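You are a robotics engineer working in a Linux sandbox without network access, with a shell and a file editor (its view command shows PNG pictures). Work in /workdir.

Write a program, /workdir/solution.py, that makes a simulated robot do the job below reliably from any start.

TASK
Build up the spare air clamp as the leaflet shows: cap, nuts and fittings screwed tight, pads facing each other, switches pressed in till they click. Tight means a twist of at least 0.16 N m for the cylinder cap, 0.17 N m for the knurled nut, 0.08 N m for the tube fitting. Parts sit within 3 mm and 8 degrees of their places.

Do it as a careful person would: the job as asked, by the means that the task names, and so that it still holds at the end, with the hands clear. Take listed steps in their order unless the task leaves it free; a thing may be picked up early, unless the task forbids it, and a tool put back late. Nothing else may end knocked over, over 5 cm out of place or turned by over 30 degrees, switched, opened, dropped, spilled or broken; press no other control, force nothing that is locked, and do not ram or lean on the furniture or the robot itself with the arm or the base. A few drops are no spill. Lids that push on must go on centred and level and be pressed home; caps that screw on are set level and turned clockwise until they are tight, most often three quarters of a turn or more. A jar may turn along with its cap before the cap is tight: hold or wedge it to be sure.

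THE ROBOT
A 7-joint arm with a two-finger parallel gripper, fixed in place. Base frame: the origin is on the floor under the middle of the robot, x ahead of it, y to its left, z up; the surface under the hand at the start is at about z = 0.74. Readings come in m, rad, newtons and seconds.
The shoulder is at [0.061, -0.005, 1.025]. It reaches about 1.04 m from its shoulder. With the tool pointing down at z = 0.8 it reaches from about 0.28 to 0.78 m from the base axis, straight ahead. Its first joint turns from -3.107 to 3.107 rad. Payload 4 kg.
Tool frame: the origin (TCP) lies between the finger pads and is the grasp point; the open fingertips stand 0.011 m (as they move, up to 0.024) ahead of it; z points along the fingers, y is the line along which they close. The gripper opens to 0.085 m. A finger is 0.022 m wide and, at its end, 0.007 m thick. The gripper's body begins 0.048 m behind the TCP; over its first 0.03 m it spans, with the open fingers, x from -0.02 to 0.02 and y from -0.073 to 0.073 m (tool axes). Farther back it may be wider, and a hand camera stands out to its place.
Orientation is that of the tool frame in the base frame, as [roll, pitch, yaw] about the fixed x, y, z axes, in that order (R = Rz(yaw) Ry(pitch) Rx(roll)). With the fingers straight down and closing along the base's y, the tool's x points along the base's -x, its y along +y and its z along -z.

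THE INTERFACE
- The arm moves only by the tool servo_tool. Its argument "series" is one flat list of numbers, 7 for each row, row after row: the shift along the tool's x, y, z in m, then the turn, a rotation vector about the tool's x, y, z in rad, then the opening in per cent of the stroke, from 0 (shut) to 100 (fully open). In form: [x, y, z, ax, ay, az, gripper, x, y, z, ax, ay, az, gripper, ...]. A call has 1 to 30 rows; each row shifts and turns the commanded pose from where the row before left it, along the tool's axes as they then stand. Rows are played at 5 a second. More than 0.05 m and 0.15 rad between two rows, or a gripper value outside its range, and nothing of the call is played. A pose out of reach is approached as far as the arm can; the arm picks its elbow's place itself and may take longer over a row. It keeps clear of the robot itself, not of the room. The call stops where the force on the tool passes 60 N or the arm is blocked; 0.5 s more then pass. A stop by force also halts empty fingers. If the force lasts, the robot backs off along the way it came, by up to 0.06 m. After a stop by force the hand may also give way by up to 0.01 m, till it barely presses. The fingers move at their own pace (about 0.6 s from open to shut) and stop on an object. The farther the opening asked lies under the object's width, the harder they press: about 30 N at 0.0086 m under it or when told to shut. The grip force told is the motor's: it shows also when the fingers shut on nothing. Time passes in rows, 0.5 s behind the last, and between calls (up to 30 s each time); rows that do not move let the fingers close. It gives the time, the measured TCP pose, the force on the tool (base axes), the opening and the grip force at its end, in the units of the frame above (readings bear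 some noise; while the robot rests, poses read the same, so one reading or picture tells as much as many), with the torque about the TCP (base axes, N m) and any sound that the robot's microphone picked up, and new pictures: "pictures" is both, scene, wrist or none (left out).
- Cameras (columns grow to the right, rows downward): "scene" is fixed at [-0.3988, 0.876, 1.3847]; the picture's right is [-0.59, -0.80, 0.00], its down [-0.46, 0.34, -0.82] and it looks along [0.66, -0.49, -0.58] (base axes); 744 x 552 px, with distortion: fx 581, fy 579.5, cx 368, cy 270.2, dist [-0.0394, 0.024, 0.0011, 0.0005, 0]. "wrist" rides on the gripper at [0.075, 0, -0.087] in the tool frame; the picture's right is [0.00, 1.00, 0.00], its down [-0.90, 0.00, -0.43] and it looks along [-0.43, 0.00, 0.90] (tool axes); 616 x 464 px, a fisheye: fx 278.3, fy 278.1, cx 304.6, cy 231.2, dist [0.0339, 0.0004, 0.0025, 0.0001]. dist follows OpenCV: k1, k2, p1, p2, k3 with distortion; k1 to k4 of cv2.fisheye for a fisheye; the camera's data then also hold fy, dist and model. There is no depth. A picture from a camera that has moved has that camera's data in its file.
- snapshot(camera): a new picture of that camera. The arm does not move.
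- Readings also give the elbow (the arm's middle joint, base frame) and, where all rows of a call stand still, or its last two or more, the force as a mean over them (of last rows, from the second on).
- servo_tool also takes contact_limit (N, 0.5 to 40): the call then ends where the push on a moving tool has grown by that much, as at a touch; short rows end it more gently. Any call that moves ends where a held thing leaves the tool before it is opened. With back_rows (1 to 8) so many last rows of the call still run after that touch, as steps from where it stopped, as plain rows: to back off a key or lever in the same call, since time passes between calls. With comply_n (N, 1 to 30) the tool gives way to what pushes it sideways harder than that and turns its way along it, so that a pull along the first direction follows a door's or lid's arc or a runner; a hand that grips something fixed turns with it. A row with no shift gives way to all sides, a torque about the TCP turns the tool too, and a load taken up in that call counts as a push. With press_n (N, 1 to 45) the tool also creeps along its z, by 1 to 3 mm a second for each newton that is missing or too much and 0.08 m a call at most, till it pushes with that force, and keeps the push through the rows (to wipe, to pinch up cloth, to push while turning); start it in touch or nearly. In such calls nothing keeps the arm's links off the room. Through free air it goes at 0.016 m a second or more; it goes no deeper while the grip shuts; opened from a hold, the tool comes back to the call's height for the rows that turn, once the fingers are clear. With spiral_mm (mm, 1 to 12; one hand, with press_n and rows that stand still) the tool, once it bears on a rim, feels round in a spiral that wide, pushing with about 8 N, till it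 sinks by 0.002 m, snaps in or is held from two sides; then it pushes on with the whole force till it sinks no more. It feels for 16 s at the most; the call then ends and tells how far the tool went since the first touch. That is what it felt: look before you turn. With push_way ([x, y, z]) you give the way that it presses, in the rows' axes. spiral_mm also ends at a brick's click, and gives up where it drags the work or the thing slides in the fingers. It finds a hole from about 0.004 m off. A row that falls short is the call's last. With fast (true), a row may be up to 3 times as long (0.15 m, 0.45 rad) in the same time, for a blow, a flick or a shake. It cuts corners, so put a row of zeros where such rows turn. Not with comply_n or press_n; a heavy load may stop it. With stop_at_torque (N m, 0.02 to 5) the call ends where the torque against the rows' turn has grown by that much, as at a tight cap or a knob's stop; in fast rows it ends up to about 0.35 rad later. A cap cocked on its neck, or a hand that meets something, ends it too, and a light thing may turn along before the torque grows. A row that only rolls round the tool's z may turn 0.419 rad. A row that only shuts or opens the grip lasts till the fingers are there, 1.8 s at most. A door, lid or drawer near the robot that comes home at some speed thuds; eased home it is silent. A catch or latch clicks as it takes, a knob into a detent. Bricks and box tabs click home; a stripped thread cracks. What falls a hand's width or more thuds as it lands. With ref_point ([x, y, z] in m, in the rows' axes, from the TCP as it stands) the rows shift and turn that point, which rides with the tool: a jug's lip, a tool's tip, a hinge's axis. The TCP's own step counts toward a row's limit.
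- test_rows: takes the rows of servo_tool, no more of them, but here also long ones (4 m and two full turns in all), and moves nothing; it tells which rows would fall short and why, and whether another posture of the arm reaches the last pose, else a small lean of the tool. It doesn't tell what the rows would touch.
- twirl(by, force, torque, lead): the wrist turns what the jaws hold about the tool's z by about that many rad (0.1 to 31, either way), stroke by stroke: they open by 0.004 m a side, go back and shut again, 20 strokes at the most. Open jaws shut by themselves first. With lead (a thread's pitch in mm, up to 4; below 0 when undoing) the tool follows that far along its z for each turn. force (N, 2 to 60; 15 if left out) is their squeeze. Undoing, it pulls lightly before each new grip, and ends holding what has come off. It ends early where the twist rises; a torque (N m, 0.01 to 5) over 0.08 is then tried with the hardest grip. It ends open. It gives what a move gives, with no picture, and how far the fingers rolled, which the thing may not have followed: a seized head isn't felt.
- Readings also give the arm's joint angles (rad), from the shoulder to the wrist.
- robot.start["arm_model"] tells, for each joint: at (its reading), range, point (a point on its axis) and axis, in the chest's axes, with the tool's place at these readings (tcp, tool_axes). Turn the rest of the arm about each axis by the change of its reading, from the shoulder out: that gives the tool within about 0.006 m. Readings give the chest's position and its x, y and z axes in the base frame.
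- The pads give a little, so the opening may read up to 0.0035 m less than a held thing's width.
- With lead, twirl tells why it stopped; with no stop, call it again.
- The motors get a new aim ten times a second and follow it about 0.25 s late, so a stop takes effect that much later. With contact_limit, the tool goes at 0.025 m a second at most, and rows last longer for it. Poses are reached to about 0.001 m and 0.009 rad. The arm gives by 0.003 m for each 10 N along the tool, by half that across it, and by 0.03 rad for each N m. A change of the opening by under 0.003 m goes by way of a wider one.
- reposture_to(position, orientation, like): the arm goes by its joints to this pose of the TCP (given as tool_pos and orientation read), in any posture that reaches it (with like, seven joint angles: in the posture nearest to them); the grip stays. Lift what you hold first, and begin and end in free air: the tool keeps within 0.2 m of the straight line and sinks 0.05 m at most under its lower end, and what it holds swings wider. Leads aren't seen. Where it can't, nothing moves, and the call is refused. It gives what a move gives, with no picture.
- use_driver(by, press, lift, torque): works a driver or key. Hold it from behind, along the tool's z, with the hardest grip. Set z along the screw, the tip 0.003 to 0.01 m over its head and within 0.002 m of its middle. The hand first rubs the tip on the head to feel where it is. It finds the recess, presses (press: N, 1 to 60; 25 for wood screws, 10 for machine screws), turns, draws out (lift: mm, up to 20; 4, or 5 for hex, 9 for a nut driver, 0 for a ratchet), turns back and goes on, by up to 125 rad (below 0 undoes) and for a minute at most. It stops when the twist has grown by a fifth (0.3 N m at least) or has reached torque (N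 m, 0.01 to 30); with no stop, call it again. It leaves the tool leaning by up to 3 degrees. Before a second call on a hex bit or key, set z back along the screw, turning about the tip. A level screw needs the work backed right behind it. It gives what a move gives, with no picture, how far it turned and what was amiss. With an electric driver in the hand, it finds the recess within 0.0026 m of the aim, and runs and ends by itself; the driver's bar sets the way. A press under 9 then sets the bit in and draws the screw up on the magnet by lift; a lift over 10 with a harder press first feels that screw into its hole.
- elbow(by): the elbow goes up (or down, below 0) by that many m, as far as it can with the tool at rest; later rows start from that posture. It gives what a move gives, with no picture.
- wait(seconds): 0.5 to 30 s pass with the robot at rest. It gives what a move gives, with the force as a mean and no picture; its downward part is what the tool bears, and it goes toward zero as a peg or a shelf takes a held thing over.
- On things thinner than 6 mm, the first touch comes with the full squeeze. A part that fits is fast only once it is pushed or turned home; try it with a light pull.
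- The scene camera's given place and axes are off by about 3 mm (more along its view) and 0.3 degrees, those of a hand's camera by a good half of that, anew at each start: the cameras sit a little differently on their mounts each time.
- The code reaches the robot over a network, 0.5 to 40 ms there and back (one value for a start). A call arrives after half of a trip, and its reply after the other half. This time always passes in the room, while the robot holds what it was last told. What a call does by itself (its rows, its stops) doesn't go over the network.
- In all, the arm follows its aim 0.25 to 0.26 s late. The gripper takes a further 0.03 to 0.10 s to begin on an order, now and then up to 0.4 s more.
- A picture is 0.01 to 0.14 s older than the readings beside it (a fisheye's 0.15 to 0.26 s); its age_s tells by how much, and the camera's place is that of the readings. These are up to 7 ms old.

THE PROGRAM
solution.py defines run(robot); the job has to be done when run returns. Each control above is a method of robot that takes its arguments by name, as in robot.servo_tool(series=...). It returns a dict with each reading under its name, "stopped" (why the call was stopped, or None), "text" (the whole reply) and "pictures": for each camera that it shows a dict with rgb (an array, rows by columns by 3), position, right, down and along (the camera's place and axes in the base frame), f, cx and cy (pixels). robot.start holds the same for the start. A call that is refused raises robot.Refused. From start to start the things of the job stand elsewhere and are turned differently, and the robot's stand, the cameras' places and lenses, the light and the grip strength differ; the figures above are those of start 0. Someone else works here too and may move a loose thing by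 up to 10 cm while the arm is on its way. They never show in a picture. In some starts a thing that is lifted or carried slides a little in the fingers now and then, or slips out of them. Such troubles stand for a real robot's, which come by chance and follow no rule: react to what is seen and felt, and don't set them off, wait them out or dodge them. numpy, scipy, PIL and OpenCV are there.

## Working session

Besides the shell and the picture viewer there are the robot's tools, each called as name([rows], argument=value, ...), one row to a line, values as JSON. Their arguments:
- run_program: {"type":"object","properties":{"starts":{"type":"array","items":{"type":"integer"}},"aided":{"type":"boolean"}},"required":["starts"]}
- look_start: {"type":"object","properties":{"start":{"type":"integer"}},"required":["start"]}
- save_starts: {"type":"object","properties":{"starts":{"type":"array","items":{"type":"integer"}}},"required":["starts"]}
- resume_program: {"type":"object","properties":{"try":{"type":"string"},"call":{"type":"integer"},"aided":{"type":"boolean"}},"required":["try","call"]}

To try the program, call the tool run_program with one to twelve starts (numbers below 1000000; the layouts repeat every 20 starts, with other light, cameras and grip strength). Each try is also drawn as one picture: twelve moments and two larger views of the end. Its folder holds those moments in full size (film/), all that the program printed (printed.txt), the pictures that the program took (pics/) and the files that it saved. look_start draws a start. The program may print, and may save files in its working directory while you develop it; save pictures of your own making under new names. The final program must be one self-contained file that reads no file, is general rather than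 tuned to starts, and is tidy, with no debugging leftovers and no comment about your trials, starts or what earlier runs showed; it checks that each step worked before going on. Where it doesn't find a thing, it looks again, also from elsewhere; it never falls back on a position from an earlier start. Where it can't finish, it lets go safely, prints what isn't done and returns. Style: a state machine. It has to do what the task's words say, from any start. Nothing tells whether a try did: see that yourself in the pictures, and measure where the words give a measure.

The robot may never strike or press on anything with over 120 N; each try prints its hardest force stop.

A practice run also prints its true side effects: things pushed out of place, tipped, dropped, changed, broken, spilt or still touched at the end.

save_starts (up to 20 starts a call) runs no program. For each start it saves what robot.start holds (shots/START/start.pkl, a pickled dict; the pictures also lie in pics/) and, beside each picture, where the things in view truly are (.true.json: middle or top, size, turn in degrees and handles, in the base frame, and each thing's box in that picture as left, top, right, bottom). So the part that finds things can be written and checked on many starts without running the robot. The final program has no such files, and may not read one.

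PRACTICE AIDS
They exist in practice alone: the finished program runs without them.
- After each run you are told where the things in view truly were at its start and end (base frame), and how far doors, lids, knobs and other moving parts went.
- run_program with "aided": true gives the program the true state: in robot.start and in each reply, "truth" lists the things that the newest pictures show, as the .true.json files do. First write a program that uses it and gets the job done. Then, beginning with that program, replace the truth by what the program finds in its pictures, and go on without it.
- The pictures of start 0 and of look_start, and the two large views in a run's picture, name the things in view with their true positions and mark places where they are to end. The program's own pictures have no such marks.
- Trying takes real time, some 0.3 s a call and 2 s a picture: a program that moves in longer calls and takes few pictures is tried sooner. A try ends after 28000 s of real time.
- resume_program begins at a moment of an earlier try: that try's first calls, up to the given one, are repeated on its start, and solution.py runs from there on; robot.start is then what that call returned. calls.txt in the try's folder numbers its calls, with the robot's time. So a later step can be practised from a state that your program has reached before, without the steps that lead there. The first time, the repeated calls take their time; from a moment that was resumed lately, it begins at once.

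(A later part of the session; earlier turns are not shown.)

run_program(starts=[19,0,4,5], aided=true)

```text
start 19: the program ran to its end; ended at 67 s after 62 calls; force stops 0; side effects: none; picture: runs/005_start19/film.png
truly, at the start (base frame, m): brass piston middle [0.499, 0.544, 0.765], turned -160.0 degrees; piston spring middle [0.413, 0.204, 0.747], turned -83.0 degrees; clamp jaw middle [0.552, 0.461, 0.767], turned -115.0 degrees; grip pad middle [0.468, 0.084, 0.759], turned -92.0 degrees; clamp jaw middle [0.402, 0.361, 0.767], turned 172.0 degrees; grip pad middle [0.378, 0.004, 0.759], turned -155.0 degrees; cylinder cap middle [0.518, 0.138, 0.747], turned 82.0 degrees; knurled nut middle [0.523, 0.011, 0.747], turned -166.0 degrees; tube fitting middle [0.627, 0.085, 0.755], turned 80.0 degrees; reed switch middle [0.37, 0.197, 0.759], turned -90.0 degrees; knurled nut middle [0.607, 0.151, 0.747], turned -50.0 degrees; tube fitting middle [0.313, 0.28, 0.755], turned -99.0 degrees; reed switch middle [0.37, 0.157, 0.759], turned -90.0 degrees; red plug middle [0.518, -0.101, 0.746], turned -90.0 degrees; red lead middle [0.411, -0.123, 0.743]; leaflet middle [0.776, 0.274, 0.873], turned -88.0 degrees
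truly, at the end (base frame, m): brass piston middle [0.499, 0.544, 0.765], turned -160.0 degrees; piston spring middle [0.413, 0.204, 0.747], turned -83.0 degrees; clamp jaw middle [0.552, 0.461, 0.767], turned -115.0 degrees; grip pad middle [0.468, 0.084, 0.759], turned -92.0 degrees; clamp jaw middle [0.402, 0.361, 0.767], turned 172.0 degrees; grip pad middle [0.378, 0.004, 0.759], turned -155.0 degrees; cylinder cap middle [0.518, 0.138, 0.747], turned 82.0 degrees; knurled nut middle [0.523, 0.011, 0.747], turned -166.0 degrees; tube fitting middle [0.627, 0.085, 0.755], turned 80.0 degrees; reed switch middle [0.37, 0.197, 0.759], turned -90.0 degrees; knurled nut middle [0.607, 0.151, 0.747], turned -50.0 degrees; tube fitting middle [0.313, 0.28, 0.755], turned -99.0 degrees; reed switch middle [0.37, 0.157, 0.759], turned -90.0 degrees; contact bridge middle [0.405, 0.758, 0.755], turned -90.0 degrees; contact bridge middle [0.445, 0.758, 0.755], turned -90.0 degrees; contact bridge middle [0.485, 0.758, 0.755], turned -90.0 degrees
36, 0.008, 0.022], 'yaw': -90.0, 'tilt': 0, 'foot_top_z': [0.744, 0.766]}], 'pictures': {}}
{'stopped': None, 'text': 'every row is in reach', 'every row is in reach': '', 'truth': [{'name': 'brass piston', 'centre': [0.499, 0.544, 0.765], 'size': [0.031, 0.031, 0.05], 'yaw': -160.0, 'tilt': 0, 'foot_top_z': [0.74, 0.79]}, {'name': 'piston spring', 'centre': [0.413, 0.204, 0.747], 'size': [0.018, 0.018, 0.015], 'yaw': -83.0, 'tilt': 0, 'foot_top_z': [0.74, 0.755]}, {'name': 'clamp jaw', 'centre': [0.552, 0.461, 0.767], 'size': [0.056, 0.04, 0.054], 'yaw': -115.0, 'tilt': 0, 'foot_top_z': [0.74, 0.794]}, {'name': 'grip pad', 'centre': [0.468, 0.084, 0.759], 'size': [0.012, 0.04, 0.038], 'yaw': -92.0, 'tilt': 0, 'foot_top_z': [0.74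, 0.778]}, {'name': 'clamp jaw', 'centre': [0.402, 0.361, 0.767], 'size': [0.056, 0.04, 0.054], 'yaw': 172.0, 'tilt': 0, 'foot_top_z': [0.74, 0.794]}, {'name': 'grip pad', 'centre': [0.378, 0.004, 0.759], 'size': [0.012, 0.04, 0.038], 'yaw': -155.0, 'tilt': 0, 'foot_top_z': [0.74, 0.778]}, {'name': 'cylinder cap', 'centre': [0.518, 0.138, 0.747], 'size': [0.046, 0.046, 0.014], 'yaw': 82.0, 'tilt': 0, 'foot_top_z': [0.74, 0.754]}, {'name': 'knurled nut', 'centre': [0.523, 0.011, 0.747], 'size': [0.024, 0.024, 0.014], 'yaw': -166.0, 'tilt': 0, 'foot_top_z': [0.74, 0.754]}, {'name': 'tube fitting', 'centre': [0.627, 0.085, 0.755], 'size': [0.017, 0.017, 0.03], 'yaw': 80.0, 'tilt': 0, 'foot_top_z': [0.74, 0.77]}, {'name': 'reed switch', 'centre': [0.37, 0.197, 0.759], 'size': [0.009, 0.007, 0.033], 'yaw': -90.0, 'tilt': 0, 'foot_top_z': [0.743, 0.776]}, {'name': 'knurled nut', 'centre': [0.607, 0.151, 0.747], 'size': [0.024, 0.024, 0.014], 'yaw': -50.0, 'tilt': 0, 'foot_top_z': [0.74, 0.754]}, {'name': 'tube fitting', 'centre': [0.313, 0.28, 0.755], 'size': [0.017, 0.017, 0.03], 'yaw': -99.0, 'tilt': 0, 'foot_top_z': [0.74, 0.77]}, {'name': 'reed switch', 'centre': [0.37, 0.157, 0.759], 'size': [0.009, 0.007, 0.033], 'yaw': -90.0, 'tilt': 0, 'foot_top_z': [0.743, 0.776]}, {'name': 'contact bridge', 'centre': [0.405, 0.758, 0.755], 'size': [0.036, 0.008, 0.022], 'yaw': -90.0, 'tilt': 0, 'foot_top_z': [0.744, 0.766]}, {'name': 'contact bridge', 'centre': [0.445, 0.758, 0.755], 'size': [0.036, 0.008, 0.022], 'yaw': -90.0, 'tilt': 0, 'foot_top_z': [0.744, 0.766]}, {'name': 'contact bridge', 'centre': [0.485, 0.758, 0.755], 'size': [0.036, 0.008, 0.022], 'yaw': -90.0, 'tilt': 0, 'foot_top_z': [0.744, 0.766]}], 'pictures': {}}
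wall 18:57:59

start 0: the program ran to its end; ended at 66 s after 62 calls; force stops 0; side effects: none; picture: runs/005_start0/film.png
truly, at the start (base frame, m): brass piston middle [0.108, 0.402, 0.765], turned 49.0 degrees; piston spring middle [0.125, 0.657, 0.747], turned -126.0 degrees; clamp jaw middle [0.062, 0.737, 0.767], turned -23.0 degrees; grip pad middle [0.199, 0.758, 0.759], turned -67.0 degrees; clamp jaw middle [0.132, 0.79, 0.767], turned 158.0 degrees; grip pad middle [0.325, 0.649, 0.759], turned 155.0 degrees; cylinder cap middle [0.269, 0.688, 0.747], turned 157.0 degrees; knurled nut middle [0.366, 0.559, 0.747], turned -101.0 degrees; tube fitting middle [0.379, 0.469, 0.755], turned -9.0 degrees; reed switch middle [0.193, 0.401, 0.759], turned -45.0 degrees; knurled nut middle [0.395, 0.284, 0.747], turned 42.0 degrees; tube fitting middle [0.071, 0.533, 0.755], turned -111.0 degrees; reed switch middle [0.221, 0.373, 0.759], turned -45.0 degrees; red lead middle [0.449, 0.203, 0.743]; red plug middle [0.508, 0.295, 0.746], turned -45.0 degrees; grey lead middle [0.515, 0.137, 0.743]
truly, at the end (base frame, m): brass piston middle [0.108, 0.402, 0.765], turned 49.0 degrees; piston spring middle [0.125, 0.657, 0.747], turned -126.0 degrees; clamp jaw middle [0.062, 0.737, 0.767], turned -23.0 degrees; grip pad middle [0.199, 0.758, 0.759], turned -67.0 degrees; clamp jaw middle [0.132, 0.79, 0.767], turned 158.0 degrees; grip pad middle [0.325, 0.649, 0.759], turned 155.0 degrees; cylinder cap middle [0.269, 0.688, 0.747], turned 157.0 degrees; knurled nut middle [0.366, 0.559, 0.747], turned -101.0 degrees; tube fitting middle [0.379, 0.469, 0.755], turned -9.0 degrees; reed switch middle [0.193, 0.401, 0.759],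 turned -45.0 degrees; knurled nut middle [0.395, 0.284, 0.747], turned 42.0 degrees; tube fitting middle [0.071, 0.533, 0.755], turned -111.0 degrees; reed switch middle [0.221, 0.373, 0.759], turned -45.0 degrees; contact bridge middle [-0.179, 0.822, 0.755], turned -45.0 degrees; contact bridge middle [-0.151, 0.851, 0.755], turned -45.0 degrees; contact bridge middle [-0.122, 0.879, 0.755], turned -45.0 degrees
 0.008, 0.022], 'yaw': -45.0, 'tilt': 0, 'foot_top_z': [0.744, 0.766]}], 'pictures': {}}
{'stopped': None, 'text': 'every row is in reach', 'every row is in reach': '', 'truth': [{'name': 'brass piston', 'centre': [0.108, 0.402, 0.765], 'size': [0.031, 0.031, 0.05], 'yaw': 49.0, 'tilt': 0, 'foot_top_z': [0.74, 0.79]}, {'name': 'piston spring', 'centre': [0.125, 0.657, 0.747], 'size': [0.018, 0.018, 0.015], 'yaw': -126.0, 'tilt': 0, 'foot_top_z': [0.74, 0.755]}, {'name': 'clamp jaw', 'centre': [0.062, 0.737, 0.767], 'size': [0.056, 0.04, 0.054], 'yaw': -23.0, 'tilt': 0, 'foot_top_z': [0.74, 0.794]}, {'name': 'grip pad', 'centre': [0.199, 0.758, 0.759], 'size': [0.012, 0.04, 0.038], 'yaw': -67.0, 'tilt': 0, 'foot_top_z': [0.74, 0.778]}, {'name': 'clamp jaw', 'centre': [0.132, 0.79, 0.767], 'size': [0.056, 0.04, 0.054], 'yaw': 158.0, 'tilt': 0, 'foot_top_z': [0.74, 0.794]}, {'name': 'grip pad', 'centre': [0.325, 0.649, 0.759], 'size': [0.012, 0.04, 0.038], 'yaw': 155.0, 'tilt': 0, 'foot_top_z': [0.74, 0.778]}, {'name': 'cylinder cap', 'centre': [0.269, 0.688, 0.747], 'size': [0.046, 0.046, 0.014], 'yaw': 157.0, 'tilt': 0, 'foot_top_z': [0.74, 0.754]}, {'name': 'knurled nut', 'centre': [0.366, 0.559, 0.747], 'size': [0.024, 0.024, 0.014], 'yaw': -101.0, 'tilt': 0, 'foot_top_z': [0.74, 0.754]}, {'name': 'tube fitting', 'centre': [0.379, 0.469, 0.755], 'size': [0.017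, 0.017, 0.03], 'yaw': -9.0, 'tilt': 0, 'foot_top_z': [0.74, 0.77]}, {'name': 'reed switch', 'centre': [0.193, 0.401, 0.759], 'size': [0.009, 0.007, 0.033], 'yaw': -45.0, 'tilt': 0, 'foot_top_z': [0.743, 0.776]}, {'name': 'knurled nut', 'centre': [0.395, 0.284, 0.747], 'size': [0.024, 0.024, 0.014], 'yaw': 42.0, 'tilt': 0, 'foot_top_z': [0.74, 0.754]}, {'name': 'tube fitting', 'centre': [0.071, 0.533, 0.755], 'size': [0.017, 0.017, 0.03], 'yaw': -111.0, 'tilt': 0, 'foot_top_z': [0.74, 0.77]}, {'name': 'reed switch', 'centre': [0.221, 0.373, 0.759], 'size': [0.009, 0.007, 0.033], 'yaw': -45.0, 'tilt': 0, 'foot_top_z': [0.743, 0.776]}, {'name': 'contact bridge', 'centre': [-0.179, 0.822, 0.755], 'size': [0.036, 0.008, 0.022], 'yaw': -45.0, 'tilt': 0, 'foot_top_z': [0.744, 0.766]}, {'name': 'contact bridge', 'centre': [-0.151, 0.851, 0.755], 'size': [0.036, 0.008, 0.022], 'yaw': -45.0, 'tilt': 0, 'foot_top_z': [0.744, 0.766]}, {'name': 'contact bridge', 'centre': [-0.122, 0.879, 0.755], 'size': [0.036, 0.008, 0.022], 'yaw': -45.0, 'tilt': 0, 'foot_top_z': [0.744, 0.766]}], 'pictures': {}}
wall 18:57:56

start 4: the program ran to its end; ended at 65 s after 62 calls; force stops 0; side effects: none; picture: runs/005_start4/film.png
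truly, at the start (base frame, m): brass piston middle [0.315, 0.363, 0.765], turned 175.0 degrees; piston spring middle [0.624, 0.331, 0.747], turned -3.0 degrees; clamp jaw middle [0.348, 0.505, 0.767], turned 24.0 degrees; grip pad middle [0.367, 0.342, 0.759], turned -45.0 degrees; clamp jaw middle [0.456, 0.572, 0.767], turned 31.0 degrees; grip pad middle [0.452, 0.161, 0.759], turned -105.0 degrees; cylinder cap middle [0.346, 0.624, 0.747], turned -161.0 degrees; knurled nut middle [0.636, 0.411, 0.747], turned 55.0 degrees; tube fitting middle [0.508, 0.235, 0.755], turned -165.0 degrees; reed switch middle [0.441, 0.224, 0.759], turned -45.0 degrees; knurled nut middle [0.704, 0.282, 0.747], turned -177.0 degrees; tube fitting middle [0.617, 0.099, 0.755], turned -151.0 degrees; reed switch middle [0.469, 0.196, 0.759], turned -45.0 degrees
truly, at the end (base frame, m): brass piston middle [0.315, 0.363, 0.765], turned 175.0 degrees; piston spring middle [0.624, 0.331, 0.747], turned -3.0 degrees; clamp jaw middle [0.348, 0.505, 0.767], turned 24.0 degrees; grip pad middle [0.367, 0.342, 0.759], turned -45.0 degrees; clamp jaw middle [0.456, 0.572, 0.767], turned 31.0 degrees; grip pad middle [0.452, 0.161, 0.759], turned -105.0 degrees; cylinder cap middle [0.346, 0.624, 0.747], turned -161.0 degrees; knurled nut middle [0.636, 0.411, 0.747], turned 55.0 degrees; tube fitting middle [0.508, 0.235, 0.755], turned -165.0 degrees; reed switch middle [0.441, 0.224, 0.759], turned -45.0 degrees; knurled nut middle [0.704, 0.282, 0.747], turned -177.0 degrees; tube fitting middle [0.617, 0.099, 0.755], turned -151.0 degrees; reed switch middle [0.469, 0.196, 0.759], turned -45.0 degrees; contact bridge middle [0.069, 0.646, 0.755], turned -45.0 degrees; contact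 bridge middle [0.097, 0.674, 0.755], turned -45.0 degrees; contact bridge middle [0.125, 0.702, 0.755], turned -45.0 degrees
, 0.008, 0.022], 'yaw': -45.0, 'tilt': 0, 'foot_top_z': [0.744, 0.766]}], 'pictures': {}}
{'stopped': None, 'text': 'every row is in reach', 'every row is in reach': '', 'truth': [{'name': 'brass piston', 'centre': [0.315, 0.363, 0.765], 'size': [0.031, 0.031, 0.05], 'yaw': 175.0, 'tilt': 0, 'foot_top_z': [0.74, 0.79]}, {'name': 'piston spring', 'centre': [0.624, 0.331, 0.747], 'size': [0.018, 0.018, 0.015], 'yaw': -3.0, 'tilt': 0, 'foot_top_z': [0.74, 0.755]}, {'name': 'clamp jaw', 'centre': [0.348, 0.505, 0.767], 'size': [0.056, 0.04, 0.054], 'yaw': 24.0, 'tilt': 0, 'foot_top_z': [0.74, 0.794]}, {'name': 'grip pad', 'centre': [0.367, 0.342, 0.759], 'size': [0.012, 0.04, 0.038], 'yaw': -45.0, 'tilt': 0, 'foot_top_z': [0.74, 0.778]}, {'name': 'clamp jaw', 'centre': [0.456, 0.572, 0.767], 'size': [0.056, 0.04, 0.054], 'yaw': 31.0, 'tilt': 0, 'foot_top_z': [0.74, 0.794]}, {'name': 'grip pad', 'centre': [0.452, 0.161, 0.759], 'size': [0.012, 0.04, 0.038], 'yaw': -105.0, 'tilt': 0, 'foot_top_z': [0.74, 0.778]}, {'name': 'cylinder cap', 'centre': [0.346, 0.624, 0.747], 'size': [0.046, 0.046, 0.014], 'yaw': -161.0, 'tilt': 0, 'foot_top_z': [0.74, 0.754]}, {'name': 'knurled nut', 'centre': [0.636, 0.411, 0.747], 'size': [0.024, 0.024, 0.014], 'yaw': 55.0, 'tilt': 0, 'foot_top_z': [0.74, 0.754]}, {'name': 'tube fitting', 'centre': [0.508, 0.235, 0.755], 'size': [0.017, 0.017, 0.03], 'yaw': -165.0, 'tilt': 0, 'foot_top_z': [0.74, 0.77]}, {'name': 'reed switch', 'centre': [0.441, 0.224, 0.759], 'size': [0.009, 0.007, 0.033], 'yaw': -45.0, 'tilt': 0, 'foot_top_z': [0.743, 0.776]}, {'name': 'knurled nut', 'centre': [0.704, 0.282, 0.747], 'size': [0.024, 0.024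, 0.014], 'yaw': -177.0, 'tilt': 0, 'foot_top_z': [0.74, 0.754]}, {'name': 'tube fitting', 'centre': [0.617, 0.099, 0.755], 'size': [0.017, 0.017, 0.03], 'yaw': -151.0, 'tilt': 0, 'foot_top_z': [0.74, 0.77]}, {'name': 'reed switch', 'centre': [0.469, 0.196, 0.759], 'size': [0.009, 0.007, 0.033], 'yaw': -45.0, 'tilt': 0, 'foot_top_z': [0.743, 0.776]}, {'name': 'contact bridge', 'centre': [0.069, 0.646, 0.755], 'size': [0.036, 0.008, 0.022], 'yaw': -45.0, 'tilt': 0, 'foot_top_z': [0.744, 0.766]}, {'name': 'contact bridge', 'centre': [0.097, 0.674, 0.755], 'size': [0.036, 0.008, 0.022], 'yaw': -45.0, 'tilt': 0, 'foot_top_z': [0.744, 0.766]}, {'name': 'contact bridge', 'centre': [0.125, 0.702, 0.755], 'size': [0.036, 0.008, 0.022], 'yaw': -45.0, 'tilt': 0, 'foot_top_z': [0.744, 0.766]}], 'pictures': {}}
wall 18:57:58

start 5: the program ran to its end; ended at 62 s after 62 calls; force stops 0; side effects: none; picture: runs/005_start5/film.png
truly, at the start (base frame, m): brass piston middle [0.123, 0.556, 0.765], turned -44.0 degrees; piston spring middle [0.06, 0.571, 0.747], turned -154.0 degrees; clamp jaw middle [0.147, 0.731, 0.767], turned 135.0 degrees; grip pad middle [0.47, 0.464, 0.759], turned -156.0 degrees; clamp jaw middle [0.305, 0.739, 0.767], turned 84.0 degrees; grip pad middle [0.449, 0.43, 0.759], turned 44.0 degrees; cylinder cap middle [0.027, 0.697, 0.747], turned 92.0 degrees; knurled nut middle [0.363, 0.421, 0.747], turned 86.0 degrees; tube fitting middle [0.089, 0.638, 0.755], turned -116.0 degrees; reed switch middle [0.228, 0.436, 0.759], turned -45.0 degrees; knurled nut middle [0.38, 0.68, 0.747], turned -167.0 degrees; tube fitting middle [0.428, 0.381, 0.755], turned -102.0 degrees; reed switch middle [0.257, 0.408, 0.759],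 turned -45.0 degrees; red lead middle [0.484, 0.239, 0.743]; red plug middle [0.544, 0.33, 0.746], turned -45.0 degrees; red plug middle [0.575, 0.299, 0.746], turned -45.0 degrees
truly, at the end (base frame, m): brass piston middle [0.123, 0.556, 0.765], turned -44.0 degrees; piston spring middle [0.06, 0.571, 0.747], turned -154.0 degrees; clamp jaw middle [0.147, 0.731, 0.767], turned 135.0 degrees; grip pad middle [0.47, 0.464, 0.759], turned -156.0 degrees; clamp jaw middle [0.305, 0.739, 0.767], turned 84.0 degrees; grip pad middle [0.449, 0.43, 0.759], turned 44.0 degrees; cylinder cap middle [0.027, 0.697, 0.747], turned 92.0 degrees; knurled nut middle [0.363, 0.421, 0.747], turned 86.0 degrees; tube fitting middle [0.089, 0.638, 0.755], turned -116.0 degrees; reed switch middle [0.228, 0.436, 0.759], turned -45.0 degrees; knurled nut middle [0.38, 0.68, 0.747], turned -167.0 degrees; tube fitting middle [0.428, 0.381, 0.755], turned -102.0 degrees; reed switch middle [0.257, 0.408, 0.759], turned -45.0 degrees; red lead middle [0.484, 0.239, 0.743]; red plug middle [0.544, 0.33, 0.746], turned -45.0 degrees; red plug middle [0.575, 0.299, 0.746], turned -45.0 degrees
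.058], 'yaw': -45.0, 'tilt': 90, 'foot_top_z': [0.74, 0.753]}], 'pictures': {}}
{'stopped': None, 'text': 'every row is in reach', 'every row is in reach': '', 'truth': [{'name': 'brass piston', 'centre': [0.123, 0.556, 0.765], 'size': [0.031, 0.031, 0.05], 'yaw': -44.0, 'tilt': 0, 'foot_top_z': [0.74, 0.79]}, {'name': 'piston spring', 'centre': [0.06, 0.571, 0.747], 'size': [0.018, 0.018, 0.015], 'yaw': -154.0, 'tilt': 0, 'foot_top_z': [0.74, 0.755]}, {'name': 'clamp jaw', 'centre': [0.147, 0.731, 0.767], 'size': [0.056, 0.04, 0.054], 'yaw': 135.0, 'tilt': 0, 'foot_top_z': [0.74, 0.794]}, {'name': 'grip pad', 'centre': [0.47, 0.464, 0.759], 'size': [0.012, 0.04, 0.038], 'yaw': -156.0, 'tilt': 0, 'foot_top_z': [0.74, 0.778]}, {'name': 'clamp jaw', 'centre': [0.305, 0.739, 0.767], 'size': [0.056, 0.04, 0.054], 'yaw': 84.0, 'tilt': 0, 'foot_top_z': [0.74, 0.794]}, {'name': 'grip pad', 'centre': [0.449, 0.43, 0.759], 'size': [0.012, 0.04, 0.038], 'yaw': 44.0, 'tilt': 0, 'foot_top_z': [0.74, 0.778]}, {'name': 'cylinder cap', 'centre': [0.027, 0.697, 0.747], 'size': [0.046, 0.046, 0.014], 'yaw': 92.0, 'tilt': 0, 'foot_top_z': [0.74, 0.754]}, {'name': 'knurled nut', 'centre': [0.363, 0.421, 0.747], 'size': [0.024, 0.024, 0.014], 'yaw': 86.0, 'tilt': 0, 'foot_top_z': [0.74, 0.754]}, {'name': 'tube fitting', 'centre': [0.089, 0.638, 0.755], 'size': [0.017, 0.017, 0.03], 'yaw': -116.0, 'tilt': 0, 'foot_top_z': [0.74, 0.77]}, {'name': 'reed switch', 'centre': [0.228, 0.436, 0.759], 'size': [0.009, 0.007, 0.033], 'yaw': -45.0, 'tilt': 0, 'foot_top_z': [0.743, 0.776]}, {'name': 'knurled nut', 'centre': [0.38, 0.68, 0.747], 'size': [0.024, 0.024, 0.014], 'yaw': -167.0, 'tilt': 0, 'foot_top_z': [0.74, 0.754]}, {'name': 'tube fitting', 'centre': [0.428, 0.381, 0.755], 'size': [0.017, 0.017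, 0.03], 'yaw': -102.0, 'tilt': 0, 'foot_top_z': [0.74, 0.77]}, {'name': 'reed switch', 'centre': [0.257, 0.408, 0.759], 'size': [0.009, 0.007, 0.033], 'yaw': -45.0, 'tilt': 0, 'foot_top_z': [0.743, 0.776]}, {'name': 'red lead', 'centre': [0.484, 0.239, 0.743], 'corners': [[0.428, 0.205, 0.742], [0.454, 0.182, 0.742], [0.556, 0.28, 0.746], [0.525, 0.311, 0.746]], 'top_z': 0.746}, {'name': 'red plug', 'centre': [0.544, 0.33, 0.746], 'size': [0.013, 0.013, 0.058], 'yaw': -45.0, 'tilt': 90, 'foot_top_z': [0.74, 0.753]}, {'name': 'red plug', 'centre': [0.575, 0.299, 0.746], 'size': [0.013, 0.013, 0.058], 'yaw': -45.0, 'tilt': 90, 'foot_top_z': [0.74, 0.753]}], 'pictures': {}}
wall 18:57:53
```

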